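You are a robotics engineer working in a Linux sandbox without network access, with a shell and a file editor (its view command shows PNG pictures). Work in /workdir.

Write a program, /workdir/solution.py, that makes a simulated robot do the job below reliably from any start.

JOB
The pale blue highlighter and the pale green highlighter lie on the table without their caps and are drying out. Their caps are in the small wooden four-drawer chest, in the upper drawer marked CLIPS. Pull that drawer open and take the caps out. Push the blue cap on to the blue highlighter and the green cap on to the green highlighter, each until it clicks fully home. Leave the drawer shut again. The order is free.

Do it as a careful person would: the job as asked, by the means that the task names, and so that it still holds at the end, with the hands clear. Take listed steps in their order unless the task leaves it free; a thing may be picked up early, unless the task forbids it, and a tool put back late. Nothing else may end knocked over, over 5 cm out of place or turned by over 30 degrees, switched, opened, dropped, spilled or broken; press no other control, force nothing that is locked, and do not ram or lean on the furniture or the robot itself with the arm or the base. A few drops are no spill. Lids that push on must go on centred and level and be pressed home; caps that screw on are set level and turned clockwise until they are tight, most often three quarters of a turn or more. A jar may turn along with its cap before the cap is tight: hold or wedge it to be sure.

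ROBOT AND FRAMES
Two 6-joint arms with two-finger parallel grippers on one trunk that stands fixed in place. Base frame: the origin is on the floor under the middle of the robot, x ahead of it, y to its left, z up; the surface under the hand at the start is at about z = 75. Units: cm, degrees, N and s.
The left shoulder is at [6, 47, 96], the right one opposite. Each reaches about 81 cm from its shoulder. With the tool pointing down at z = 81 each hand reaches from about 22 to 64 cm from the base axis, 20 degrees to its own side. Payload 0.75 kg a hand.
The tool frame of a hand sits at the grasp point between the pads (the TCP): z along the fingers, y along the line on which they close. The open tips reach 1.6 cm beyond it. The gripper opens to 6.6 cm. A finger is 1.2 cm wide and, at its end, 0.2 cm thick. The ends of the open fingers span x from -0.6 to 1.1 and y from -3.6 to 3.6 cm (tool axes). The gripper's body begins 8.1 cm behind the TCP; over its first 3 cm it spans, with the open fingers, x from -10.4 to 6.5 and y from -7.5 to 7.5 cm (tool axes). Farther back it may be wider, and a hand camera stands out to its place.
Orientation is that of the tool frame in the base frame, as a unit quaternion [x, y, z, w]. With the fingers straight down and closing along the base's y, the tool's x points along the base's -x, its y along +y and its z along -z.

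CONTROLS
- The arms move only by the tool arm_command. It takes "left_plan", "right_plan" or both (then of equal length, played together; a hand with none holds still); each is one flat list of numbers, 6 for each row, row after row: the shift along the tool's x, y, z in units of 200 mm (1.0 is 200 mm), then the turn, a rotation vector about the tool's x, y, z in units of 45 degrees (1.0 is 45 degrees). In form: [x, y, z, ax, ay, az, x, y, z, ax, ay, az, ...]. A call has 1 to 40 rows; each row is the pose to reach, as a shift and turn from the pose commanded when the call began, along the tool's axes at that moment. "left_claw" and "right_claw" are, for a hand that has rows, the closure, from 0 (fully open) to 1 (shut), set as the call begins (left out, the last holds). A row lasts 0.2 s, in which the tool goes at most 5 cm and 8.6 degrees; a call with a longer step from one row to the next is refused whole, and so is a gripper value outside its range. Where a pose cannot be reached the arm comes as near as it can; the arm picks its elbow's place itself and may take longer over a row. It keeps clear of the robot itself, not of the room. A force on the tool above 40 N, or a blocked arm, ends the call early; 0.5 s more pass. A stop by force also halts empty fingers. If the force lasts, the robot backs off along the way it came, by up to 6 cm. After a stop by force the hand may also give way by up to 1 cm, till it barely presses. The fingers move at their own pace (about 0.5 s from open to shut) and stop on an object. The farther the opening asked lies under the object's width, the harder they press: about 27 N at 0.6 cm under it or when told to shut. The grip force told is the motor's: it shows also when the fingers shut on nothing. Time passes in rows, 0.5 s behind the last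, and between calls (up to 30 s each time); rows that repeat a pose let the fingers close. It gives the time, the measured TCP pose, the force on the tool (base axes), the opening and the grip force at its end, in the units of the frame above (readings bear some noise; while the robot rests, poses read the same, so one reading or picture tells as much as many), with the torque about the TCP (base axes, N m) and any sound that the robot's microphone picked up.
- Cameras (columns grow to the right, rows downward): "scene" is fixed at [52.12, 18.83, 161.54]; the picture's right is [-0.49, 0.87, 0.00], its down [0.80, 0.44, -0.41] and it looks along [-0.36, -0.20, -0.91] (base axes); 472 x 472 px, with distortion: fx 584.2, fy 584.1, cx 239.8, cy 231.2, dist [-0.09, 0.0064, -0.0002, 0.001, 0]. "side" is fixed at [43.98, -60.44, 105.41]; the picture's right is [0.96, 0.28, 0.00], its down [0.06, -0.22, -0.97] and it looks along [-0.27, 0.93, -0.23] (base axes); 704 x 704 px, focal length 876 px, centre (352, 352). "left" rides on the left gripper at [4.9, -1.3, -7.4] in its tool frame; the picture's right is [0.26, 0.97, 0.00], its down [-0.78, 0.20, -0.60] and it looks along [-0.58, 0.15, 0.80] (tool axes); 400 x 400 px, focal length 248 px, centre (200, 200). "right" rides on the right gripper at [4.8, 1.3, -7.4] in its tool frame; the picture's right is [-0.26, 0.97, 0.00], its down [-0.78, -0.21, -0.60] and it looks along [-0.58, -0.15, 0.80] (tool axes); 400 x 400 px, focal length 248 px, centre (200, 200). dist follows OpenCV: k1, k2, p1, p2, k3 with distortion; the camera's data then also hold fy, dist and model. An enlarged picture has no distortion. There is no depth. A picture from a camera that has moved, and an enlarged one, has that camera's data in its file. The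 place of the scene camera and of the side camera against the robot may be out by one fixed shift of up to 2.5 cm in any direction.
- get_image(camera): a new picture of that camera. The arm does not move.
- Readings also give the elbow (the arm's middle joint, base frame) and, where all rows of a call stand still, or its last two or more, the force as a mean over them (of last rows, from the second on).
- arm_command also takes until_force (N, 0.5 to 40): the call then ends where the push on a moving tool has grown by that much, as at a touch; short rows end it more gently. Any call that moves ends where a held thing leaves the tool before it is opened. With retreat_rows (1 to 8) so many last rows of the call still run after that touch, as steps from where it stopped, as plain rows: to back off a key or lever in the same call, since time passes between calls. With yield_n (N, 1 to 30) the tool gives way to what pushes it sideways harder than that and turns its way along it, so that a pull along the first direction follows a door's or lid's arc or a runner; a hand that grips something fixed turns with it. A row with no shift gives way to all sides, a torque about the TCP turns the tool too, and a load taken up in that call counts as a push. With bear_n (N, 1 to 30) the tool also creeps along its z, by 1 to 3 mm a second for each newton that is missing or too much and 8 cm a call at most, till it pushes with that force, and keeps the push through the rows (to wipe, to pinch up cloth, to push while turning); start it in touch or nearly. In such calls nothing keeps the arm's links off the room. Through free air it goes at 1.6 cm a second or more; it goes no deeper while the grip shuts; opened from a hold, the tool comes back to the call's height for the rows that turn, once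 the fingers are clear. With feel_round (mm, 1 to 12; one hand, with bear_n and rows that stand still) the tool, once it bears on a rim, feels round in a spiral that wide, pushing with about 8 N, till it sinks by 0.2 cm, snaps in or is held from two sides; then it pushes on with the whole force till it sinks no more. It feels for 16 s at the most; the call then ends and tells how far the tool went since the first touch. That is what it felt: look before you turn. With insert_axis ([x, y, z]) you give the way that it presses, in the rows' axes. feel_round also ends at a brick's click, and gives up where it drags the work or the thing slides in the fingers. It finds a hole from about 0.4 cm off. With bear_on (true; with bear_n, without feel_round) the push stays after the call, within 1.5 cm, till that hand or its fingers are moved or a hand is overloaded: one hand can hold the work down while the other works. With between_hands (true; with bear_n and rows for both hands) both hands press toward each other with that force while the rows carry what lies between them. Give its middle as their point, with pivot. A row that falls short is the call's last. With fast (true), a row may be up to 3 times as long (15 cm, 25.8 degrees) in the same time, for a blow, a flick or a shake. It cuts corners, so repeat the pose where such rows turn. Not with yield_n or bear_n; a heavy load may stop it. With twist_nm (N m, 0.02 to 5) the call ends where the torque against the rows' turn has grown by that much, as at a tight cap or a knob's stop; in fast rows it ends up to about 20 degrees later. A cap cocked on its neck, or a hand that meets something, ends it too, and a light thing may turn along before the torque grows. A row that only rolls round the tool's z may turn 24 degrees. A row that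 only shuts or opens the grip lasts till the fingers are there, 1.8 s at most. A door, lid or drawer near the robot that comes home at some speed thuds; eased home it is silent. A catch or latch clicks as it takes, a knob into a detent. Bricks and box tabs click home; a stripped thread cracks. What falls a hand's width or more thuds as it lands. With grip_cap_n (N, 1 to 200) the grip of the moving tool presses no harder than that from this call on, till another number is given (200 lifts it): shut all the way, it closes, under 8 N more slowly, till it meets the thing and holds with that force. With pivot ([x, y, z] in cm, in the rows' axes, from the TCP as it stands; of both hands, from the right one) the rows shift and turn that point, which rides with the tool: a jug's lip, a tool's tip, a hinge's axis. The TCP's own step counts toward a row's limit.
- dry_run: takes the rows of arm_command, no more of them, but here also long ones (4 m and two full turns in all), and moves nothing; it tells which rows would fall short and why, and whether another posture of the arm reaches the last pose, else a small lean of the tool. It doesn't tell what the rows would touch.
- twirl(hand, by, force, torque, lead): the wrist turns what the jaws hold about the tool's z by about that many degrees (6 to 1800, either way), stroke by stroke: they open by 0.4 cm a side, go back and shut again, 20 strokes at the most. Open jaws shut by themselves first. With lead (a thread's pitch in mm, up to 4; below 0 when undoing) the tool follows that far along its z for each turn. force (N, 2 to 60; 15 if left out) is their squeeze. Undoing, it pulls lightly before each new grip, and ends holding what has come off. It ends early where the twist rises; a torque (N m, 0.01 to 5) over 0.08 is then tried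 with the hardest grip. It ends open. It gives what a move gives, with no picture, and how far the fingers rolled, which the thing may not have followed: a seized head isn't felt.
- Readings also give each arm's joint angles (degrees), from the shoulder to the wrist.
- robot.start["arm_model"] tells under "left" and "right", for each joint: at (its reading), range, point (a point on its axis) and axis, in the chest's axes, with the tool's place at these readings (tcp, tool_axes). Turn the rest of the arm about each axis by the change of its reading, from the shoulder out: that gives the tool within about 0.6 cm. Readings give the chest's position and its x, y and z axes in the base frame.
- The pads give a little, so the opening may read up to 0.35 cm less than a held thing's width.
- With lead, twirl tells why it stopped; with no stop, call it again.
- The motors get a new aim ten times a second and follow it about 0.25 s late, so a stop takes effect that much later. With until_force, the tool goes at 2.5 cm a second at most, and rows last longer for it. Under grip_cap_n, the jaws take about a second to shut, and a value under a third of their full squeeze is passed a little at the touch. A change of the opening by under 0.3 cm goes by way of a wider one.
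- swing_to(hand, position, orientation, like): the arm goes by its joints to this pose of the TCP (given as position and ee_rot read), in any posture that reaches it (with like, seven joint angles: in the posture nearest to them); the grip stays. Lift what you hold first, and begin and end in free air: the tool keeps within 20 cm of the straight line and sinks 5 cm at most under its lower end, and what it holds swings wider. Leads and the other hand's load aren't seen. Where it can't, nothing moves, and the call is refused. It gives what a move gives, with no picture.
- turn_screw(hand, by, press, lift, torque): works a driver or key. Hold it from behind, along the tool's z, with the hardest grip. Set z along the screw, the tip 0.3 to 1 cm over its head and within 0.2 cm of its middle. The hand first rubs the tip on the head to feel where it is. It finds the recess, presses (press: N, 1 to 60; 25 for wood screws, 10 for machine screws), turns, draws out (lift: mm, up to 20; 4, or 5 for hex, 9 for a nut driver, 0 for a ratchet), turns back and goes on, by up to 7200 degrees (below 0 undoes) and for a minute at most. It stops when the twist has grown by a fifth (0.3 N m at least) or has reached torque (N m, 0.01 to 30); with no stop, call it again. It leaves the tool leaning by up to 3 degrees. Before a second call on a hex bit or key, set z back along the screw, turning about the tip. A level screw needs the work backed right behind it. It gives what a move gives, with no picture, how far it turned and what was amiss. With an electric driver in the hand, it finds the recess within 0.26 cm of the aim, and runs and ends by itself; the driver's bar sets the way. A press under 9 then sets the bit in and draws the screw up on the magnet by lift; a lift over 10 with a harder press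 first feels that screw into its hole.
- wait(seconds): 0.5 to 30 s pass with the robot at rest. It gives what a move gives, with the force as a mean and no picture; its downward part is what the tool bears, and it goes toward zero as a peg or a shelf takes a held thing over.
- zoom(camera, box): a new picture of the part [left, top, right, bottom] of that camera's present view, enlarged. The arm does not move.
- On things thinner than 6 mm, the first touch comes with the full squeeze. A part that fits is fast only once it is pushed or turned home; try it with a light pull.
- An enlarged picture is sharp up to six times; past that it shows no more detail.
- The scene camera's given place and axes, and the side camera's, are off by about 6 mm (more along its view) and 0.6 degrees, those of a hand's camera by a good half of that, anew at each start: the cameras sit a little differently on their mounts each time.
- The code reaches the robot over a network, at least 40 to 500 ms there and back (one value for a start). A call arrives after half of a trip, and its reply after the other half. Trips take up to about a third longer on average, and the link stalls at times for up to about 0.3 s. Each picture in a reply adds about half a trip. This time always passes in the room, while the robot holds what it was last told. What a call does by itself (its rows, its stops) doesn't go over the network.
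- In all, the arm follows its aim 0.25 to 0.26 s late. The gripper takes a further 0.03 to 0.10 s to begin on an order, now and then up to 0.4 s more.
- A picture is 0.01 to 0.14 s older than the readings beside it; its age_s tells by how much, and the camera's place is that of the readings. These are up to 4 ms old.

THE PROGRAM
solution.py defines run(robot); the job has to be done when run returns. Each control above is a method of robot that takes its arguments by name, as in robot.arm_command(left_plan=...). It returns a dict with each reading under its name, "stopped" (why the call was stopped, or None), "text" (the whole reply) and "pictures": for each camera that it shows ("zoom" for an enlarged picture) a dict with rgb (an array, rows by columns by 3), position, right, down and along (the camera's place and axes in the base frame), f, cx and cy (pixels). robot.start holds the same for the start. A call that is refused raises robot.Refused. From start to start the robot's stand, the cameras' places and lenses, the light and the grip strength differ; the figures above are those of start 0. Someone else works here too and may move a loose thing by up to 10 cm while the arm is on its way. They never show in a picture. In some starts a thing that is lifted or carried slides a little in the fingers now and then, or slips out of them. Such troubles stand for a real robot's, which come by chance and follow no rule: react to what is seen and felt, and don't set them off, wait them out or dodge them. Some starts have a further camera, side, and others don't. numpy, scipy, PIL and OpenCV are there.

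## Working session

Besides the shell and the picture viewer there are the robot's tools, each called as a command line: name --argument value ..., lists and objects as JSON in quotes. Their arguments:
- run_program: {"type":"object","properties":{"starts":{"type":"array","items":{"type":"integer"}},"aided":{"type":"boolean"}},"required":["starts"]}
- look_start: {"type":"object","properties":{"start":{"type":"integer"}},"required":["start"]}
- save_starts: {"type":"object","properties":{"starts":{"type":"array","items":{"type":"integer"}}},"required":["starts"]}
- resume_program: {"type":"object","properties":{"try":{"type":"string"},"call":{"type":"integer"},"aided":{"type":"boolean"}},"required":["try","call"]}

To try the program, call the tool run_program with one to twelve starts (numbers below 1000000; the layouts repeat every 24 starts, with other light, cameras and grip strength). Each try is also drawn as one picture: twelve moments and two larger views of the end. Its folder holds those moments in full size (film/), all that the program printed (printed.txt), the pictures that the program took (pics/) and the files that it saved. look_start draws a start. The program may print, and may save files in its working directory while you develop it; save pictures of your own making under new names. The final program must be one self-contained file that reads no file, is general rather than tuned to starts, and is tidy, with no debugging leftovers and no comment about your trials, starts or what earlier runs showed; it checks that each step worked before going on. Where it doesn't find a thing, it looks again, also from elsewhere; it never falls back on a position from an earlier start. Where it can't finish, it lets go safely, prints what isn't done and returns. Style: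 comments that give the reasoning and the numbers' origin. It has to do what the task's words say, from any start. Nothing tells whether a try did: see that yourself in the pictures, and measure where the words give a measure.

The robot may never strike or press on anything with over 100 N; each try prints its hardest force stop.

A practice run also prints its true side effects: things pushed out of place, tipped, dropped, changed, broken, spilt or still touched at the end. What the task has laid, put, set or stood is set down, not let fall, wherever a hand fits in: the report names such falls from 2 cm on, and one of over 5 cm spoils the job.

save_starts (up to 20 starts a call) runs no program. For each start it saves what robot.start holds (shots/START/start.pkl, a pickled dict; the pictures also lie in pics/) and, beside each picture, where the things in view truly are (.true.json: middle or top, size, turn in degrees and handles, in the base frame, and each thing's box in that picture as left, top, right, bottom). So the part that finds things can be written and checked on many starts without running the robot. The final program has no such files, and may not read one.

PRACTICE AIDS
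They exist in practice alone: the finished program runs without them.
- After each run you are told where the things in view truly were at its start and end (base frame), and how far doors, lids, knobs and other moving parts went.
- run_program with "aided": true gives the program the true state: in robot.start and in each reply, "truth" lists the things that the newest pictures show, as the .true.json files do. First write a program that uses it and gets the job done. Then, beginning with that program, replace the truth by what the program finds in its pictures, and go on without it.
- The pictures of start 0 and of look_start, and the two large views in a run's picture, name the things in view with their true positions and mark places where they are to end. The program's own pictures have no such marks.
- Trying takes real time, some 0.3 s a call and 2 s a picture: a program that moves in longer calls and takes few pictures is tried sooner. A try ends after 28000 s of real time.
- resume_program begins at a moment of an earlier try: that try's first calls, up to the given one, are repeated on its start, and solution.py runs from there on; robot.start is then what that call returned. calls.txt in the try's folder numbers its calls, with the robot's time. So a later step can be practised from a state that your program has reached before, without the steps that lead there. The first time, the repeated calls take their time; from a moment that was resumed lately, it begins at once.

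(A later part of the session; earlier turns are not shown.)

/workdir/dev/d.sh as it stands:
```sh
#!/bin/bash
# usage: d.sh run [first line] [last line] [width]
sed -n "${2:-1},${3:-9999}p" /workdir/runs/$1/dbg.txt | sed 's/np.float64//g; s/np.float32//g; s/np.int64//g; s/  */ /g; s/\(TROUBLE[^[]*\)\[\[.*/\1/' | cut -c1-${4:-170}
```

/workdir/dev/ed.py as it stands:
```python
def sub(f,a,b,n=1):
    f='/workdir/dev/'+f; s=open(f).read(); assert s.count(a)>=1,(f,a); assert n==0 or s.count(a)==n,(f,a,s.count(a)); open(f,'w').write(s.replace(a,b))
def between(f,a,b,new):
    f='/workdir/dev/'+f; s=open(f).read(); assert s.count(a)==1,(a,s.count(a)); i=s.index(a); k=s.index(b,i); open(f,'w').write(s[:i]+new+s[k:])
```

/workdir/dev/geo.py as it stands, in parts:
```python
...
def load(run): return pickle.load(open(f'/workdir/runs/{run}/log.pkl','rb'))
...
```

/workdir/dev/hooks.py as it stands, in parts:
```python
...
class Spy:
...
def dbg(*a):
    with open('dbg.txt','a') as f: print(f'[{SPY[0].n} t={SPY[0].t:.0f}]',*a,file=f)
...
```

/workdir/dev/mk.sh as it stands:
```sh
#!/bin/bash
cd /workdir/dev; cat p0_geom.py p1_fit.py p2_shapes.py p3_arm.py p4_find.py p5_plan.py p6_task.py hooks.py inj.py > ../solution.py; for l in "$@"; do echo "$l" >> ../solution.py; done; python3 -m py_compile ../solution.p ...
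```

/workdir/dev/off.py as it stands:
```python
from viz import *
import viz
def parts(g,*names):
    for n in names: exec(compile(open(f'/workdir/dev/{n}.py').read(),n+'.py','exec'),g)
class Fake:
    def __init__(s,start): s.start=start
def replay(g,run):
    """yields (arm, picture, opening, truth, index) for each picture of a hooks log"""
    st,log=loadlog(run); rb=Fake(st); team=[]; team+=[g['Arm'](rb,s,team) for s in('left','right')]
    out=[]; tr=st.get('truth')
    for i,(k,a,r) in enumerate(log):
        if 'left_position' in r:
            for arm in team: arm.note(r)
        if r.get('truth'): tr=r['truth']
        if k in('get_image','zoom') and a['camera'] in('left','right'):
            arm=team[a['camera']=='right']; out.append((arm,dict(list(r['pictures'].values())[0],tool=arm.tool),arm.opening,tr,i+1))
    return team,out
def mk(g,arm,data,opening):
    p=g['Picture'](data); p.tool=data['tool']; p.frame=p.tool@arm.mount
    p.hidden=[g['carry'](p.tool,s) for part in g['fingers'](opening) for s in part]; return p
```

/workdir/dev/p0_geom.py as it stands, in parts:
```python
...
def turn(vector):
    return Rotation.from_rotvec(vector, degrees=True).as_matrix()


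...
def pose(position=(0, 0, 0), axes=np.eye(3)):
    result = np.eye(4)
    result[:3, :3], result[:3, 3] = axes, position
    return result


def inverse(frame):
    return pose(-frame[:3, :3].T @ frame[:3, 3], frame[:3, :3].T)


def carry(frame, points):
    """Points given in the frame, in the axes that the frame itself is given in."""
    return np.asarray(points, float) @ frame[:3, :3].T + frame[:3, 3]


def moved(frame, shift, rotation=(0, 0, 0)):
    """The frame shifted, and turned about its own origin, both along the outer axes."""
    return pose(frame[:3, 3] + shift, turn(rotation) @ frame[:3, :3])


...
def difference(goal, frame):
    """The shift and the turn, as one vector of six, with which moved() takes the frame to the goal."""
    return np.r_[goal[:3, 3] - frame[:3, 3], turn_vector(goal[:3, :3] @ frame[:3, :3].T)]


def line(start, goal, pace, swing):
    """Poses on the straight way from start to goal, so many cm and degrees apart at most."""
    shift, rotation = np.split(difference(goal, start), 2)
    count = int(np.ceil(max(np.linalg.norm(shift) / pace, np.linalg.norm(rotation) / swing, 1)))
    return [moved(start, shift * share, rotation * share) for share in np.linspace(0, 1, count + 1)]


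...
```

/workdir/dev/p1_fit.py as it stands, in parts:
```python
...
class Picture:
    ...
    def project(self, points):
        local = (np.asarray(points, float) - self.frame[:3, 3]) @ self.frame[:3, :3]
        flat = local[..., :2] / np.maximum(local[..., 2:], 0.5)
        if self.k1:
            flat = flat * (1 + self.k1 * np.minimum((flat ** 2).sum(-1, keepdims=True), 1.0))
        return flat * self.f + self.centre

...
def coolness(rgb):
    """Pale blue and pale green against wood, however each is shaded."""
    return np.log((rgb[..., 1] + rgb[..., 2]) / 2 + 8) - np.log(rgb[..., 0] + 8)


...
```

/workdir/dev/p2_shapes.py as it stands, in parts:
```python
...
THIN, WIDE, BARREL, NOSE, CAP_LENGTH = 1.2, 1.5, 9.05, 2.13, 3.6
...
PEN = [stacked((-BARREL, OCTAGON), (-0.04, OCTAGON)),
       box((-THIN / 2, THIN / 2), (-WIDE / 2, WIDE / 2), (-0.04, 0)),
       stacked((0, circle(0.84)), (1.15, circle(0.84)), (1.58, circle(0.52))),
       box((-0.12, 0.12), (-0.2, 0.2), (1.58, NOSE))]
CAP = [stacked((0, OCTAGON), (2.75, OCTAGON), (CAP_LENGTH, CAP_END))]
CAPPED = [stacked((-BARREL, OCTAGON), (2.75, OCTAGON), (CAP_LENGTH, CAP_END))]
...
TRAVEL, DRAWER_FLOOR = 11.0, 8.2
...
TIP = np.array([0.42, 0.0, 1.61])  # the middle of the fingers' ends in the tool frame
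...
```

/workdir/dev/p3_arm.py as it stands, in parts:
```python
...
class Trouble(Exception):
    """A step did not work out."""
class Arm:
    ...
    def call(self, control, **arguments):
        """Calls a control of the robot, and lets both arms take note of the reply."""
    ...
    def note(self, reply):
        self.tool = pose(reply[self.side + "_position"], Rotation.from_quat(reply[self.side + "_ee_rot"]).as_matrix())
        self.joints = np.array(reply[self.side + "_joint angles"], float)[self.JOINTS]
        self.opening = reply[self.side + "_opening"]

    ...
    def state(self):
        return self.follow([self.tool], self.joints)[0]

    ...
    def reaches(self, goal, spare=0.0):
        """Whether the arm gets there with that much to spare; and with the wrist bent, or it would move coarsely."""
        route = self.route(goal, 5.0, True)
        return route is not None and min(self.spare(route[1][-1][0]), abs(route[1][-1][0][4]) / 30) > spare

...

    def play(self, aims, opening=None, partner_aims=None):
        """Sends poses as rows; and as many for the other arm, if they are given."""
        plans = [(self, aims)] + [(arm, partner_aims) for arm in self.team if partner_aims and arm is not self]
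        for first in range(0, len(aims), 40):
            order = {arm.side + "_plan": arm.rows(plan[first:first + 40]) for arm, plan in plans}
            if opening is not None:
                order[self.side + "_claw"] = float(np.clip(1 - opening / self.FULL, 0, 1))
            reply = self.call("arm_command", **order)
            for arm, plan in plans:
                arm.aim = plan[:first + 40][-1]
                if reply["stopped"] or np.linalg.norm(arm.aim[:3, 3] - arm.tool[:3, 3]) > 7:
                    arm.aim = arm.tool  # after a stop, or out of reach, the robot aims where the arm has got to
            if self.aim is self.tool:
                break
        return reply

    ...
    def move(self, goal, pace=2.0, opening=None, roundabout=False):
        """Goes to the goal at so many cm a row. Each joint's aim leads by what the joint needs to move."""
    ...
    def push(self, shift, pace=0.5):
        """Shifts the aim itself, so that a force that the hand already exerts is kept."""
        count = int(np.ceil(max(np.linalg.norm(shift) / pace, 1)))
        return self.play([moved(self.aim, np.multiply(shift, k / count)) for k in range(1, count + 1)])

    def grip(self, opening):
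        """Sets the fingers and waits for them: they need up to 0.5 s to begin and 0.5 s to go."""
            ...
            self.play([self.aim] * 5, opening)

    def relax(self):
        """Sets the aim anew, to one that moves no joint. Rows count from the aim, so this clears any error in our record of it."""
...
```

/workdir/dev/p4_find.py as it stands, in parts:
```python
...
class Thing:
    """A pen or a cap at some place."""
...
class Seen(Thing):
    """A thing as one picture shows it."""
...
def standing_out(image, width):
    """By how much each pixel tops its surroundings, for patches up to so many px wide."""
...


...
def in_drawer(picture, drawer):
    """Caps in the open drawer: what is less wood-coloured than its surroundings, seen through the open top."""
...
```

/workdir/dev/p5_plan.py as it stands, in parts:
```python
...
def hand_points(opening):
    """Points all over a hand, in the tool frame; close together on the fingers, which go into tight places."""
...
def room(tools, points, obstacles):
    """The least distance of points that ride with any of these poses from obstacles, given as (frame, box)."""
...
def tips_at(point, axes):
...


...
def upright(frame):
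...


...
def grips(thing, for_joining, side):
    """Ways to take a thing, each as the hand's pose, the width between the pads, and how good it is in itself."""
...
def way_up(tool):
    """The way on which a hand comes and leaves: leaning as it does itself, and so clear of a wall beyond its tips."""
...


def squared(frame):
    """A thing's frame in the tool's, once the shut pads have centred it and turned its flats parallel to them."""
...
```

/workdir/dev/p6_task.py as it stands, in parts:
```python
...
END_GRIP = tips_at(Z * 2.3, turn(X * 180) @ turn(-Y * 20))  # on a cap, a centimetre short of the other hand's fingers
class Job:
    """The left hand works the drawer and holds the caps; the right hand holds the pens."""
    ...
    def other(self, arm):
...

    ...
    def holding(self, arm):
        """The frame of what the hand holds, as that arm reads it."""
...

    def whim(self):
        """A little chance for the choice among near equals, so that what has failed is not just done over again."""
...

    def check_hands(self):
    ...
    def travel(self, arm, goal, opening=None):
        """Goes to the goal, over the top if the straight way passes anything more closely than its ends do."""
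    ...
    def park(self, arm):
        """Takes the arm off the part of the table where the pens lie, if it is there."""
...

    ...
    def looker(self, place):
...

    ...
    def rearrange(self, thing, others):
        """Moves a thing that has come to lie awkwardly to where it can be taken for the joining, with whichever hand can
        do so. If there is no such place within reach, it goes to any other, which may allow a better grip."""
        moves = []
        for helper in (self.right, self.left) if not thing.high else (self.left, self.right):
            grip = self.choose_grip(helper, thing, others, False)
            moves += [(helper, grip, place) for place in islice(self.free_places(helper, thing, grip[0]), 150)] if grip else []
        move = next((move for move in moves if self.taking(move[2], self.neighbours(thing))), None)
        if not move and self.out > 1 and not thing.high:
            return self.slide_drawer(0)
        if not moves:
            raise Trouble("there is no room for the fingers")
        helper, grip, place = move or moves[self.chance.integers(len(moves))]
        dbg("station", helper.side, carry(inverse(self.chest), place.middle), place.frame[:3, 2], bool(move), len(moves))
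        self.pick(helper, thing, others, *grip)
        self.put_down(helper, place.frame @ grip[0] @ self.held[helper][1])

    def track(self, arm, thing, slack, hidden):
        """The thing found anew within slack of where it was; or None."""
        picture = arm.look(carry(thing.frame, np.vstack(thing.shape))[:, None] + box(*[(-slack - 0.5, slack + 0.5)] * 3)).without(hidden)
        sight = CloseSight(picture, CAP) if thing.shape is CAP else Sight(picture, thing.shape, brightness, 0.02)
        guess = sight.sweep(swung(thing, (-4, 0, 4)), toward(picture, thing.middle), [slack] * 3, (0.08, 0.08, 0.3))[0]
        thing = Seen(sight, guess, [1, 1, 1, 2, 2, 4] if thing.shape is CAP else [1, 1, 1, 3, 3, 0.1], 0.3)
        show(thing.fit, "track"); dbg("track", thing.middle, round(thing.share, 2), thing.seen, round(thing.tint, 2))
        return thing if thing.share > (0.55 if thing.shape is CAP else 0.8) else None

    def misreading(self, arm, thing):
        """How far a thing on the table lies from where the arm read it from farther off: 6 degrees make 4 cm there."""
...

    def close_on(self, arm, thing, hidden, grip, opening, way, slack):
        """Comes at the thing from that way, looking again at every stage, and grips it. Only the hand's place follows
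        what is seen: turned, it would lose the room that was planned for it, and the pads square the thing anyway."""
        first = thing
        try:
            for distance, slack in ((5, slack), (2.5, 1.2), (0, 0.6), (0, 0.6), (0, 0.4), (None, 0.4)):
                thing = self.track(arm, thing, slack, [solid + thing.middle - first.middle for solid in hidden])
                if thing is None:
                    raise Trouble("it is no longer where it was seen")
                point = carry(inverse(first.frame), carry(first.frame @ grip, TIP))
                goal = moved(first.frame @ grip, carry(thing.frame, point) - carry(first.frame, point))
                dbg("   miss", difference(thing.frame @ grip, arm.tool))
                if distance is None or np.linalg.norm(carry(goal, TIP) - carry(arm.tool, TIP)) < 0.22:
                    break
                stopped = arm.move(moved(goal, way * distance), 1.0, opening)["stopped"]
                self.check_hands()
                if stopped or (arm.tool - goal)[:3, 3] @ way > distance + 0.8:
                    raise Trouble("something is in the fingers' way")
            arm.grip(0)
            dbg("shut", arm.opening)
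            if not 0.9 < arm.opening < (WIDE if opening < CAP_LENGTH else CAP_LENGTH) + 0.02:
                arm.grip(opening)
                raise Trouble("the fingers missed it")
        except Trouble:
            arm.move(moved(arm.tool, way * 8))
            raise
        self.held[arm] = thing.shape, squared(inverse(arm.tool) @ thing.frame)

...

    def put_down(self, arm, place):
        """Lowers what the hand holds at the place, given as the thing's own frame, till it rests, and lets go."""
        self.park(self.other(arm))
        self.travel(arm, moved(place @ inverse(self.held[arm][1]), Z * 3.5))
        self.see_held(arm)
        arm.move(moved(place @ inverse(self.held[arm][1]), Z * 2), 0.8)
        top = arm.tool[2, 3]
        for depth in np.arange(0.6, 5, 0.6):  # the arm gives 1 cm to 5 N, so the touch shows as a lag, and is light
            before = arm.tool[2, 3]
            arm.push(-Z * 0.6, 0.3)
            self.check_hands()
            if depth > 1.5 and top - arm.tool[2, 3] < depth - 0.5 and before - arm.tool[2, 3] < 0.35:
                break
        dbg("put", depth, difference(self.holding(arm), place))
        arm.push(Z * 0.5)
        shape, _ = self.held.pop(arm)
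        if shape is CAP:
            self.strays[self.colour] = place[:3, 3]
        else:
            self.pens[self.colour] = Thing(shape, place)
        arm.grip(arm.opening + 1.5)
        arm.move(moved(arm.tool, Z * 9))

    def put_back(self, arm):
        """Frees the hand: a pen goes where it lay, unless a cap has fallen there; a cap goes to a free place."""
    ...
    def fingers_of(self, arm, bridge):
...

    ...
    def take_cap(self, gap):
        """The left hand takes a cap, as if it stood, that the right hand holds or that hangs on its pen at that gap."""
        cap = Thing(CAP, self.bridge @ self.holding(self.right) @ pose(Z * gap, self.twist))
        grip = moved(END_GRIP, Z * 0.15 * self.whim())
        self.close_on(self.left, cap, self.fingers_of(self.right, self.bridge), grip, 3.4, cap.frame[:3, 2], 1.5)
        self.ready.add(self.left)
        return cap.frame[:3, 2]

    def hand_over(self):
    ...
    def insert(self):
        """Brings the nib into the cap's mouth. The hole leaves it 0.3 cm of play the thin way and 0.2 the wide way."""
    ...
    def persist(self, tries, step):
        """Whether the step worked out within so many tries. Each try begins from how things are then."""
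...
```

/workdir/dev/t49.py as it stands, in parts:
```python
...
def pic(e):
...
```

```bash
cd /workdir/dev; cat inj.py; cat rp.py; cat ed.py; ls ../runs | grep -v "^03" | sed 's/_start.*//' | uniq -c | tail -30; ls ../runs | grep -i resum | head
```

```text
# ======== practice only: lets the cap or the pen go at chosen moments, to exercise the recovery
def _inject(name, arm_side, when=1):
    old = getattr(Job, name); count = [0]
    def new(self, *a, **k):
        count[0] += 1
        arm = getattr(self, arm_side)
        if count[0] == when and arm in self.held:
            dbg("TROUBLE (practice drop)", name); arm.grip(3.0); arm.grip(0); arm.grip(0); self.check_hands()
        return old(self, *a, **k)
    setattr(Job, name, new)
"""replays a hooks log: pictures are served in order, arm readings follow"""
from off import *
import os,shutil
def setup(G,run,*extra):
    parts(G,'p0_geom','p1_fit','p2_shapes','p3_arm','p4_find','p5_plan','p6_task',*extra); G.setdefault('run',None); parts(G,'hooks')
    st,log=loadlog(run); os.makedirs('/tmp/rp',exist_ok=True); os.chdir('/tmp/rp'); shutil.rmtree('dbg',ignore_errors=True)
    class Rb:
        start=st; n=0
        def seek(s,n):
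            for k,a,r in log[:n-1]:
                if 'left_position' in r:
                    for arm in j.team: arm.note(r)
            s.n=n-1
            f=f'/workdir/runs/{run}/state.pkl'
            if os.path.exists(f):
                S=pickle.load(open(f,'rb')); t=S[min(k for k in S if k>=n)]
                for a,m in zip(j.team,t['mounts']): a.mount=m
                j.held={a:([G['PEN'],G['CAP'],G['CAPPED']][t['held'][a.side][0]],t['held'][a.side][1]) for a in j.team if a.side in t['held']}
                j.bridge,j.twist,j.chest,j.out=t['bridge'],t['twist'],t['chest'],t['out']
        def _pic(s,camera,**kw):
            while not(log[s.n][0] in('zoom','get_image') and log[s.n][1]['camera']==camera): s.n+=1
            r=log[s.n][2]; s.n+=1
            if r.get('truth'): G['TRUTH']['now']=r['truth']
            d=list(r['pictures'].values())[0]; return {'pictures':{'zoom':d,camera:d}}
        zoom=get_image=_pic
        def wait(s,**k): return {}
    rb=Rb(); j=G['Job'](rb); G['dbg']=lambda *a: print(rb.n,' '.join(' '.join(map(str,a)).split()))
    return j,rb,log
def sub(f,a,b,n=1):
    f='/workdir/dev/'+f; s=open(f).read(); assert s.count(a)>=1,(f,a); assert n==0 or s.count(a)==n,(f,a,s.count(a)); open(f,'w').write(s.replace(a,b))
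def between(f,a,b,new):
    f='/workdir/dev/'+f; s=open(f).read(); assert s.count(a)==1,(a,s.count(a)); i=s.index(a); k=s.index(b,i); open(f,'w').write(s[:i]+new+s[k:])
      1 002
      1 004
      1 005
      1 006
      1 007
      1 008
      2 009
      6 010
      3 011
      2 012
      1 013
      1 014
      1 015
      1 016
      1 017
      1 018
      3 019
      4 020
      2 021
      8 022
      1 023
      5 024
      6 025
      8 026
      4 027
      5 028
      6 029
```

```bash
cd /workdir/dev; mkdir -p bak5; cp p*.py hooks.py inj.py bak5/; cat > /tmp/e.py <<'E'
import sys; sys.path.insert(0,'/workdir/dev')
from ed import *
between('p6_task.py','    def close_on(self','    def put_down(self','''    def home_in(self, arm, thing, hidden, grip, opening, way, slack):
        """Brings the hand from that way to its grip on the thing, and returns the thing as last seen. Only the hand's
        place follows what is seen: turned, it would lose the room that was planned for it, and the pads square the thing."""
        first, point, axes = thing, carry(grip, TIP), (thing.frame @ grip)[:3, :3]

        def look(thing, slack):
            return self.track(arm, thing, slack, [solid + thing.middle - first.middle for solid in hidden])

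        try:
            before = thing = look(thing, slack)
            # With its axes 6 degrees off, the hand strays by 1 mm for each cm. A share of what it strayed on one stage is
            # allowed for on the next, and it lines up at 2.5 cm, where the tips are about to pass a standing cap's top.
            for distance, tries, share in ((5, 1, 0), (2.5, 3, 0.5), (0, 3, 0.8)):
                stray, before = share * (thing.middle - before.middle), thing
                for _ in range(tries):
                    tips = carry(thing.frame, point) + way * distance + stray
                    stopped = arm.move(tips_at(tips, axes), 1.0, opening)["stopped"]
                    self.check_hands()
                    if stopped or (carry(arm.tool, TIP) - tips) @ way > 0.8:
                        raise Trouble("something is in the fingers' way")
                    thing, stray = look(thing, 1.2 if distance > 3 else 0.6), 0
                    miss = carry(thing.frame, point) - carry(arm.tool, TIP)
                    dbg("   miss", miss, distance, miss + way * distance)
                    if np.linalg.norm(np.cross(miss, way) if distance else miss) < 0.22:
                        break
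        except Trouble:
            arm.move(moved(arm.tool, way * 8))
            raise
        return thing

    def take_hold(self, arm, thing, opening, way):
        arm.grip(0)
        dbg("shut", arm.opening)
        if not 0.9 < arm.opening < (WIDE if opening < CAP_LENGTH else CAP_LENGTH) + 0.02:
            arm.grip(opening)
            arm.move(moved(arm.tool, way * 8))
            raise Trouble("the fingers missed it")
        self.held[arm] = thing.shape, squared(inverse(arm.tool) @ thing.frame)

    def come_down(self, arm, thing, others, grip, opening):
        """Brings the empty hand to its grip on a thing that lies or stands, and returns the thing as last seen."""
        self.put_back(arm)
        self.ready.discard(arm)
        if not thing.high or arm is self.right:
            self.park(self.other(arm))
        way = way_up(thing.frame @ grip)
        self.travel(arm, moved(thing.frame @ grip, way * 9), max(opening, 4.5))
        if not thing.high:
            shift = self.misreading(arm, thing)
            thing, *others = (Thing(each.shape, moved(each.frame, shift)) for each in [thing] + others)
        return self.home_in(arm, thing, [carry(other.frame, other.shape[0]) for other in others], grip, opening, way, 2 if thing.high else 1.2)

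    def pick(self, arm, thing, others, grip, opening):
        way = way_up(thing.frame @ grip)
        self.take_hold(arm, self.come_down(arm, thing, others, grip, opening), opening, way)
        self.origins[arm] = self.holding(arm)
        if thing.shape is not CAP:
            self.pens.pop(self.colour, None)
        arm.move(moved(arm.tool, way * 7 if thing.high else Z * 3), 1.0)
        self.check_hands()

    def draw_out(self, thing, others):
        """Draws a lying thing out of a corner under the tips of the shut fingers, which need no room beside it."""
        arm, obstacles = self.looker(thing.middle), self.obstacles() + [other.bounds for other in others]
        shifts = [turn(Z * yaw) @ X * 3 for yaw in range(0, 360, 15)]
        shift = max(shifts, key=lambda shift: room([pose(thing.middle + Z * 4)], [shift], obstacles) + 0.3 * self.whim())
        axis = thing.frame[:3, 2]
        touches = [(worth, moved(tool, Z * 0.9 + axis * (axis @ shift) / 3)) for tool, _, worth, what in grips(thing, False, arm.side)]
        touches = [(worth, room([tool, moved(tool, shift), moved(tool, way_up(tool) * 3)], hand_points(0), obstacles), tool) for worth, tool in touches]
        for _, free, tool in sorted(touches, key=lambda touch: -0.2 * touch[0] - min(touch[1], 0.5)):
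            way = way_up(tool)
            if free > 0 and arm.reaches(tool, 0.2) and arm.reaches(moved(tool, way * 11)):
                dbg("draw", shift, free, tool[:3, 2], tool[:3, 0])
                self.come_down(arm, thing, others, inverse(thing.frame) @ moved(tool, way * 2.5), 0)  # lower, they would hide it
                arm.move(moved(arm.tool, -way * 2.5), 0.5)
                begin = arm.tool
                arm.play([arm.aim] * 5 + line(arm.aim, moved(arm.aim, shift), 0.2, 1), bear_n=3)
                dbg("drawn", difference(arm.tool, begin))
                arm.push(way * 6)
                return arm.relax()
        raise Trouble("there is no room for the fingers")

''')
sub('p6_task.py','''        """The thing found anew within slack of where it was; or None."""''','''        """The thing found anew within slack of where it was."""''')
sub('p6_task.py','''        return thing if thing.share > (0.55 if thing.shape is CAP else 0.8) else None
''','''        if thing.share < (0.55 if thing.shape is CAP else 0.8):
            raise Trouble("it is no longer where it was seen")
        return thing
''')
sub('p6_task.py','''        grip = moved(END_GRIP, Z * 0.15 * self.whim())
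        self.close_on(self.left, cap, self.fingers_of(self.right, self.bridge), grip, 3.4, cap.frame[:3, 2], 1.5)
        self.ready.add(self.left)
        return cap.frame[:3, 2]
''','''        grip, way = moved(END_GRIP, Z * 0.15 * self.whim()), cap.frame[:3, 2]
        self.take_hold(self.left, self.home_in(self.left, cap, self.fingers_of(self.right, self.bridge), grip, 3.4, way, 1.5), 3.4, way)
        self.ready.add(self.left)
        return way
''')
sub('p6_task.py','''        if not moves:
            raise Trouble("there is no room for the fingers")
''','''        if not moves:
            return self.draw_out(thing, others)
''')
sub('p3_arm.py','def play(self, aims, opening=None, partner_aims=None):','def play(self, aims, opening=None, partner_aims=None, **options):')
sub('p3_arm.py','reply = self.call("arm_command", **order)','reply = self.call("arm_command", **order, **options)')
E
python3 /tmp/e.py; cat >> inj.py <<'E'

def _resume(runname, call, colour, capped=()):
    """for resume_program: takes over the knowledge that the earlier try had at that call"""
    def do(self):
        S = pickle.load(open(f'/workdir/runs/{runname}/state.pkl', 'rb')); t = S[min(k for k in S if k >= call)]
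        for a, m in zip(self.team, t['mounts']): a.mount = m
        self.held = {a: ([PEN, CAP, CAPPED][t['held'][a.side][0]], t['held'][a.side][1]) for a in self.team if a.side in t['held']}
        self.chest, self.out = t['chest'], t['out']; self.views = [(self.left.tool, self.chest)]
        self.capped = set(capped); self.colour = colour
        for a in self.team:
            a.note(NOW[0]); a.relax()
            if a in self.held:
                self.ready.add(a); self.origins[a] = moved(self.holding(a), -Z * 3)
                if self.held[a][0] is PEN: self.homes[colour] = self.origins[a] @ pose(Z * (NOSE - CAP_LENGTH))
        ok = self.persist(4, self.do_pen)
        return [] if ok else ['failed']
    Job.do = do
    old = Spy.__init__
    def init(s, r):
        old(s, r); NOW[:] = [r.start]; s.start = pickle.load(open(f'/workdir/runs/{runname}/log.pkl', 'rb'))[0]
    Spy.__init__ = init
NOW = []
E
./mk.sh '_resume("032_start129",187,"green",["blue"])'
```

```text
1944 ../solution.py
```

resume_program --try "032_start129" --call 187 --aided true

```text
start 129: the program ran to its end; ended at 592 s after 194 calls; force stops 1, the hardest at 40 N; side effects: highlighter green/cap tipped; picture: runs/033_start129/film.png
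truly, at the start (base frame, cm): clips drawer middle [44.8, 10.6, 85.0], slid to 0.03 (shut 0.0, open 11.0); highlighter middle [33.0, -9.4, 75.6], turned -90.0 degrees; highlighter middle [43.0, -9.4, 75.6], turned -90.0 degrees; trinket dish middle [46.0, 11.7, 91.2], turned -90.0 degrees; dial middle [46.0, 22.2, 94.8], turned to 0.0 degrees (shut 0.0, open 355.0); timer middle [46.0, 22.2, 91.7], turned -90.0 degrees; tapes drawer middle [44.8, 22.8, 85.0], slid to 0.04 (shut 0.0, open 11.0); desk chest middle [46.0, 16.7, 82.5], turned -90.0 degrees; badges drawer middle [44.8, 10.6, 77.8], slid to 0.0 (shut 0.0, open 11.0); erasers drawer middle [44.8, 22.8, 77.8], slid to 0.0 (shut 0.0, open 11.0); zebra bookmark middle [58.3, -12.2, 76.5], turned -90.0 degrees; bird bookmark middle [60.2, -6.6, 76.5], turned -90.0 degrees; wrapped craft mat middle [58.1, -23.9, 75.1], turned -91.0 degrees; wrapped notebook middle [62.4, -10.1, 75.8], turned -90.0 degrees; glitter pen middle [61.8, -19.2, 75.6], turned 180.0 degrees; pencil middle [64.2, -18.2, 75.4], turned -180.0 degrees
truly, at the end (base frame, cm): clips drawer middle [44.8, 10.6, 85.0], slid to 0.0 (shut 0.0, open 11.0); highlighter middle [33.2, -10.5, 75.6], turned -2.0 degrees; highlighter middle [36.9, -6.2, 75.6], turned -71.0 degrees; highlighter cap middle [33.3, -5.1, 75.6], turned -1.0 degrees; zebra bookmark middle [58.3, -12.2, 76.5], turned -90.0 degrees; bird bookmark middle [60.2, -6.6, 76.5], turned -90.0 degrees; wrapped notebook middle [62.4, -10.1, 75.8], turned -90.0 degrees; glitter pen middle [61.8, -19.2, 75.6], turned 180.0 degrees; dial middle [45.7, 22.1, 94.8], turned to 0.0 degrees (shut 0.0, open 355.0); trinket dish middle [45.9, 11.8, 91.2], turned -89.0 degrees; timer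 middle [45.7, 22.1, 91.7], turned -89.0 degrees; pencil middle [64.2, -18.2, 75.4], turned -180.0 degrees; badges drawer middle [44.8, 10.6, 77.8], slid to 0.03 (shut 0.0, open 11.0); tapes drawer middle [44.5, 22.8, 85.0], slid to 0.04 (shut 0.0, open 11.0); heart corner bookmark middle [68.1, -13.6, 76.6], turned -90.0 degrees; metal feather bookmark middle [69.6, -7.4, 76.6], turned -90.0 degrees
truly, parts that move: clips drawer slides from 0 (shut) to 110 (open) mm: 0.3 at the start, -0 to 110 on the way, 0 at the end; dial turns from 0 (shut) to 355 (open) degrees: 0 at the start, 0 to 0 on the way, 0 at the end; tapes drawer slides from 0 (shut) to 110 (open) mm: 0.4 at the start, 0.3 to 0.4 on the way, 0.4 at the end; badges drawer slides from 0 (shut) to 110 (open) mm: 0 at the start, 0 to 0.3 on the way, 0.3 at the end; erasers drawer slides from 0 (shut) to 110 (open) mm: 0 at the start, 0 to 0.1 on the way, 0.1 at the end
Setback: the green cap was not found.
Setback: there is no room for the fingers.
Setback: the green cap was not found.
Setback: it is no longer where it was seen.
Not done: failed.
```

```bash
cd /workdir/dev; ./d.sh 033_start129 1 200 200 | grep -v "travel\|table" | head -70; ls ../runs/033_start129/dbg | head -30 | tr '\n' ' '
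```

```text
[5 t=276] chest [35.34 17.35 73.85 -1.62 5.16 3.94] 10.89 0.93
[9 t=279] chest [35.52 18.85 73.31 0.15 5.62 5.09] 10.97 0.75
[13 t=284] held right [ 0.03 0.01 -0.04 0.53 -1.57 0.11] [0.9 0.88] [249]
[17 t=291] put 1.7999999999999998 [-0.01 -0.21 0.04 -0.2 0.38 -0.45]
[41 t=334] chest [35.81 19.46 72.89 0.47 5.5 5.6 ] 11.14 0.81
[44 t=339] chest [36.44 19.51 73.16 0.3 4.88 6.37] 11.12 1.0
[47 t=342] chest [36.78 19.47 73.41 0.2 4.65 6.61] 11.12 1.0
[50 t=344] chest [36.99 19.41 73.52 0.12 4.46 6.85] 11.12 0.97
[54 t=358] slid [10.84 0.57 -0.04 -0.45 0.59 -1.27] 1.41
[58 t=362] chest [36.32 17.99 73.9 -1.45 5.27 5.08] 0.01 0.96
[67 t=378] TROUBLE the green cap was not found 
[72 t=386] grip right (((0.0), (30.0), (0.0)), (0.72)) 3.4
[75 t=391] realign [(array([-0.07, -0.04, -0.15]), (1.0), (82), (0.02)), (array([-0.07, -0.04, -0.13]), (1.0), (82), (0.02)), (array([-0.07, -0.04, -0.13]), (1.0), (82), (0.02)), (array([-0.07, 0.78, 
[76 t=391] track [42.92 -9.43 75.83] 1.0 139 -0.14
[79 t=396] track [42.82 -9.34 75.69] 1.0 135 -0.16
[79 t=396] miss [-0.19 1.56 -4.86] 5 [-0.29 -0.09 -0.14]
[82 t=398] track [42.76 -9.31 75.63] 0.99 158 -0.16
[82 t=398] miss [ 0.01 0.88 -2.33] 2.5 [-0.03 0.06 0.03]
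[85 t=401] track [42.74 -9.24 75.61] 0.99 154 -0.16
[85 t=401] miss [-0.05 -0.05 0.03] 0 [-0.05 -0.05 0.03]
[86 t=403] shut 1.35
[89 t=406] held right [ 0.11 0.01 -0.03 0.93 -1.51 -0.24] [0.9 0.87 0.57 0.49 0.47] [249]
[92 t=424] chest [36.17 18.1 73.77 -1.19 5.21 4.94] 0.02 0.97
[95 t=427] chest [36.61 18.24 73.97 -1.07 5.03 5.48] 0.02 0.98
[98 t=430] chest [36.89 18.19 74.09 -1.25 4.86 5.69] 0.01 0.97
[101 t=432] chest [37.08 18.18 74.17 -1.29 4.68 5.93] 0.01 0.97
[104 t=440] slid [-10.99 -0.67 0.01 0.47 -0.55 1.16] 1.41
[108 t=445] chest [36.04 19.36 73.08 0.44 5.24 6.72] 11.14 0.85
[111 t=452] chest [35.42 17.04 73.86 -1.96 5.25 4.65] 10.95 0.96
[112 t=452] cap [ 9.12 -4.93 7.89] [-0.98 0.1 0.14] 0.74 -0.2
[113 t=452] examine [-0.54 0.8 1.3 ] [ 0.99 -0.08 -0.13] 81 [0.55 0.65 0.65 0.55 0.61 0.51 0.9 0.74]
[113 t=452] TROUBLE there is no room for the fingers 
[118 t=462] chest [35.25 17.21 73.88 -1.54 5.16 4.82] 10.89 0.96
[122 t=465] chest [35.64 18.42 72.98 -0.74 5.86 5.56] 11.11 0.75
[126 t=471] held right [ 0.02 0.03 -0.06 0.04 -0.77 0.51] [0.85 0.84] [247]
[130 t=479] put 1.7999999999999998 [-0.14 -0.2 0.15 -0.11 0.48 -0.4 ]
[154 t=526] chest [35.74 19.23 72.91 0.4 5.52 6.28] 11.14 0.8
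[157 t=532] chest [36.31 19.37 73.14 0.29 4.96 7.07] 11.12 1.0
[160 t=534] chest [36.62 19.29 73.39 0.17 4.72 7.42] 11.12 1.0
[163 t=537] chest [36.9 19.25 73.51 0.05 4.53 7.62] 11.12 0.94
[167 t=550] slid [10.83 0.73 -0.05 -0.43 0.7 -0.91] 1.41
[168 t=551] STOP stopped in row 1 (left hand): the force on the tool passed its limit at 40 N (the readings are from after the stop); the commanded pose is now the measured one
[172 t=556] chest [36.12 17.85 73.9 -1.41 5.35 5.36] -0.01 0.98
[181 t=572] TROUBLE the green cap was not found 
[186 t=580] grip right (((0.0), (30.0), (0.0)), (0.72)) 3.4
[189 t=585] realign [(array([-0.03, -0.06, -0.15]), (1.0), (81), (0.02)), (array([-0.03, -0.06, -0.15]), (1.0), (81), (0.02)), (array([-0.03, -0.06, -0.12]), (1.0), (81), (0.02)), (array([-0.06, 0.16,
[190 t=585] track [42.81 -9.53 75.87] 1.0 137 -0.16
[193 t=590] track [44.06 -9.17 75.43] 0.07 122 -0.01
[194 t=592] TROUBLE it is no longer where it was seen 
001_chest.jpg 002_chest.jpg 003_chest.jpg 004_chest.jpg 005_chest.jpg 006_chest.jpg 007_chest.jpg 008_chest.jpg 009_chest.jpg 010_chest.jpg 011_chest.jpg 012_chest.jpg 013_chest.jpg 014_chest.jpg 015_chest.jpg 016_chest.jpg 017_chest.jpg 018_chest.jpg 019_chest.jpg 020_held.jpg 021_pen.jpg 022_pen.jpg 023_pen.jpg 024_pen.jpg 025_pen.jpg 026_pen.jpg 027_pen.jpg 028_pen.jpg 029_chest.jpg 030_chest.jpg 
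```

```bash
cd /workdir/dev; cat t45.py; cat t46.py; cat t49b.py; cat off.py
```

```text
from rp import *
G=globals(); j,rb,log=setup(G,sys.argv[1]); ims=[]
for n in map(int,sys.argv[2:]):
    rb.seek(n); j.left.still=True
    p=j.left.look(carry(j.drawer,TRAY))
    image = coolness(cv2.GaussianBlur(p.rgb, (0, 0), 1.2))
    inside = p.mask([carry(j.drawer, box((0.7, TRAVEL), (-5.1, 5.1), (13.5,)))]) & ~p.mask(p.hidden, 3)
    mask = inside & (image > np.median(image[inside]) + 0.17)
    old=Seen.__init__
    def spy(s,*a): old(s,*a); print('   tried',carry(inverse(j.drawer),s.middle),s.frame[:3,2],round(s.share,2),s.seen,s.whole)
    Seen.__init__=spy
    print(n,np.median(image[inside]),image[inside].max(),mask.sum(),len(in_drawer(p,j.drawer))); Seen.__init__=old
    a=p.rgb[...,::-1].astype(np.uint8); b=cv2.applyColorMap(np.clip((image+.8)*255,0,255).astype(np.uint8),cv2.COLORMAP_JET); c=np.dstack([inside*80+mask*175]*3).astype(np.uint8)
    ims.append(np.hstack([a,b,c]))
cv2.imwrite('/workdir/pics/m.png',np.vstack(ims))
# all logged drawer zooms: how well caps fill the mask under different rules
from rp import *
import glob,re
G=globals(); rows=[]; keep=[]
for d in sorted(sum([glob.glob('/workdir/runs/'+a) for a in sys.argv[1:]],[])):
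    run_=d.split('/')[-1]
    if not (os.path.exists(d+'/state.pkl') and os.path.exists(d+'/dbg.txt')): continue
    j,rb,log=setup(G,run_); txt=open(d+'/dbg.txt').read(); S=pickle.load(open(d+'/state.pkl','rb'))
    for m in re.finditer(r'\[(\d+) t=\d+\] chest',txt):
        n=int(m.group(1))+1
        if n>len(log) or log[n-1][0]!='zoom' or S[n]['out']<9: continue
        rb.seek(n); j.left.still=True; p=j.left.look(carry(j.drawer,TRAY))
        caps=[t for t in truth('highlighter cap') if 83<t['centre'][2]<86.5]
        keep.append((run_,n,p.rgb.astype(np.uint8),p.frame,p.f,p.centre,p.hidden,j.drawer,len(caps)))
pickle.dump(keep,open('/tmp/drawers.pkl','wb')); print(len(keep))
exec(open('t49.py').read().split('for th in')[0]); bad=[]; sh=[]; t=time.time()
for e in D:
    caps=in_drawer(pic(e),e[7]); sh+=[c.share for c in caps]
    if len(caps)!=e[8] or any(not upright(c.frame) for c in caps): bad.append((e[0],e[1],e[8],[(float(round(c.share,2)),carry(inverse(e[7]),c.middle).round(1),upright(c.frame)) for c in caps]))
print(len(D),bad,np.sort(sh)[:12],(time.time()-t)/len(D))
from viz import *
import viz
def parts(g,*names):
    for n in names: exec(compile(open(f'/workdir/dev/{n}.py').read(),n+'.py','exec'),g)
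class Fake:
    def __init__(s,start): s.start=start
def replay(g,run):
    """yields (arm, picture, opening, truth, index) for each picture of a hooks log"""
    st,log=loadlog(run); rb=Fake(st); team=[]; team+=[g['Arm'](rb,s,team) for s in('left','right')]
    out=[]; tr=st.get('truth')
    for i,(k,a,r) in enumerate(log):
        if 'left_position' in r:
            for arm in team: arm.note(r)
        if r.get('truth'): tr=r['truth']
        if k in('get_image','zoom') and a['camera'] in('left','right'):
            arm=team[a['camera']=='right']; out.append((arm,dict(list(r['pictures'].values())[0],tool=arm.tool),arm.opening,tr,i+1))
    return team,out
def mk(g,arm,data,opening):
    p=g['Picture'](data); p.tool=data['tool']; p.frame=p.tool@arm.mount
    p.hidden=[g['carry'](p.tool,s) for part in g['fingers'](opening) for s in part]; return p
```

```bash
cd /workdir/dev; cat t49.py | head -12; python3 t46.py '02[5-9]*' '03[0-3]*' 2>&1 | tail -1; cp /tmp/drawers.pkl drawers.pkl; cat > t61.py <<'E'
exec(open('t49.py').read().split('for th in')[0]); ims=[]
for e in D:
    if not (e[0] in('032_start129','033_start129') and e[8]==1): continue
    p=pic(e); dr=e[7]
    old=Seen.__init__; T=[]
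    def spy(s,*a): old(s,*a); T.append((carry(inverse(dr),s.middle).round(1).tolist(),upright(s.frame),float(round(s.share,2)),int(s.seen),bool(s.whole)))
    Seen.__init__=spy; caps=in_drawer(p,dr); Seen.__init__=old
    print(e[0],e[1],len(caps),max(T,key=lambda t:t[3]*(t[2]-.4),default=None),len(T))
    scale = p.f / np.linalg.norm((dr@pose(Z*DRAWER_FLOOR) - p.frame)[:3, 3])
    image = standing_out(coolness(cv2.GaussianBlur(p.rgb, (0, 0), 1.2)), 2.8 * scale)
    c=p.project(carry(dr,(8.7,-4.4,8.8))).astype(int); x,y=np.clip(c-70,0,p.size-140)
    a=p.rgb[...,::-1].astype(np.uint8); b=cv2.applyColorMap(np.clip(image*500,0,255).astype(np.uint8),cv2.COLORMAP_JET)
    ims.append(np.vstack([cv2.resize(i[y:y+140,x:x+140],(280,280),interpolation=cv2.INTER_CUBIC) for i in (a,b)]))
ims=ims[1:11]; cv2.imwrite('/workdir/pics/m.png',np.vstack([np.hstack(ims[:5]),np.hstack(ims[5:10])]))
E
python3 t61.py
```

```text
# drawer views under a rule for the mask
from rp import *
G=globals(); j,rb,log=setup(G,'030_start102'); D=pickle.load(open('/tmp/drawers.pkl','rb')); import time
def pic(e):
    p=Picture.__new__(Picture); p.rgb=e[2].astype(np.float32); p.frame,p.f,p.centre,p.hidden=e[3:7]; p.k1=0; p.size=len(p.rgb); return p
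def rule(p,drawer,th):
    image = coolness(cv2.GaussianBlur(p.rgb, (0, 0), 1.2))
    inside = p.mask([carry(drawer, box((0.7, TRAVEL), (-5.1, 5.1), (13.5,)))])
    size = int(2.6 * p.f / np.linalg.norm(carry(drawer,(6,0,10))-p.frame[:3,3])) | 1
    around = cv2.morphologyEx(image, cv2.MORPH_OPEN, cv2.getStructuringElement(cv2.MORPH_ELLIPSE, (size, size)))
    return inside&(image-around>th)
for th in map(float,sys.argv[1:]):
KeyError: 'left'Traceback (most recent call last):
  File "/workdir/dev/t61.py", line 14, in <module>
    ims=ims[1:11]; cv2.imwrite('/workdir/pics/m.png',np.vstack([np.hstack(ims[:5]),np.hstack(ims[5:10])]))
                                                                ~~~~~~~~~^^^^^^^^^
    return _nx.concatenate(arrs, 1, dtype=dtype, casting=casting)
           ~~~~~~~~~~~~~~~^^^^^^^^^^^^^^^^^^^^^^^^^^^^^^^^^^^^^^^
ValueError: need at least one array to concatenate
```

View /workdir/pics/m.png

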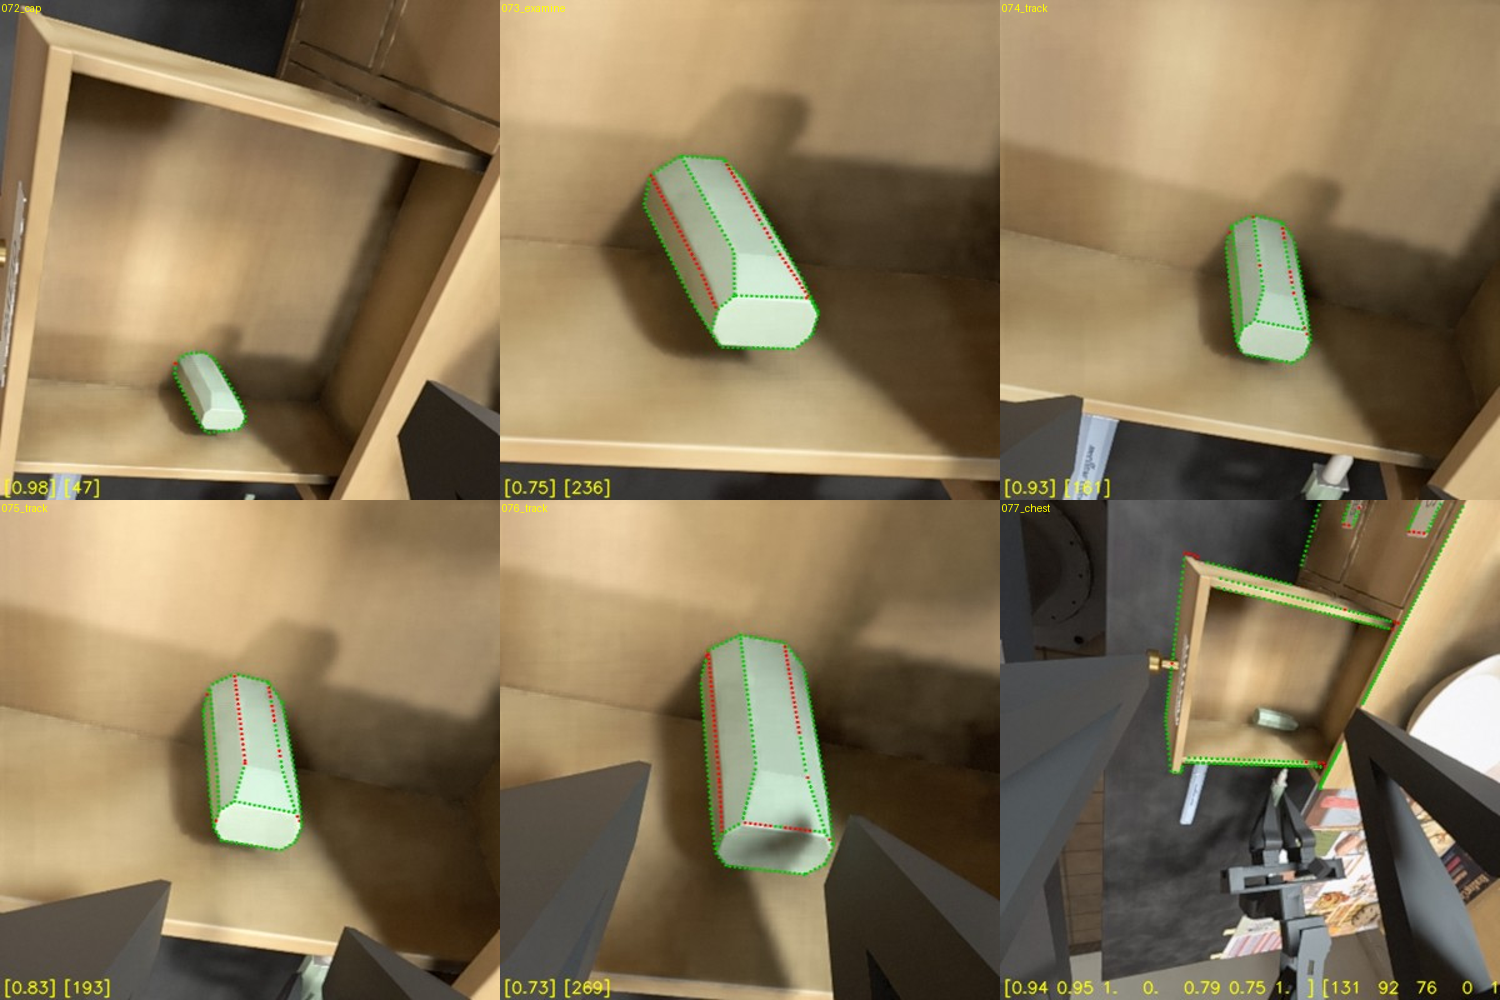

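```bash
cd /workdir/dev; python3 t46.py '02[5-9]*' '03[0-2]*' 2>&1 | tail -1; cp /tmp/drawers.pkl drawers.pkl; sed -i 's/^ims=ims\[1:11\].*/ims=(ims[1:]+ims)[:10]; cv2.imwrite("\/workdir\/pics\/m.png",np.vstack([np.hstack(ims[:5]),np.hstack(ims[5:10])]))/' t61.py; python3 t61.py
```

```text
155
032_start129 175 1 ([7.5, -4.2, 10.1], np.True_, 0.98, 47, True) 24
032_start129 193 0 ([9.2, -4.9, 7.9], np.False_, 0.55, 49, True) 19
032_start129 197 0 ([9.2, -4.9, 8.0], np.False_, 0.52, 46, True) 17
032_start129 299 1 ([9.1, -4.8, 8.0], np.False_, 0.74, 50, True) 17
032_start129 306 0 ([9.1, -4.9, 7.8], np.False_, 0.55, 49, True) 18
032_start129 310 0 ([9.3, -4.9, 8.0], np.False_, 0.58, 45, True) 17
032_start129 432 1 ([9.2, -5.0, 7.7], np.False_, 0.84, 49, True) 17
032_start129 439 0 ([9.1, -4.9, 7.8], np.False_, 0.53, 49, True) 18
032_start129 443 0 ([9.3, -4.7, 8.2], np.False_, 0.57, 47, True) 17
032_start129 568 1 ([9.1, -4.9, 7.8], np.False_, 0.88, 49, True) 16
032_start129 575 0 ([9.1, -4.9, 7.8], np.False_, 0.55, 49, True) 18
032_start129 579 1 ([9.4, -4.8, 7.8], np.False_, 0.71, 45, True) 16
```

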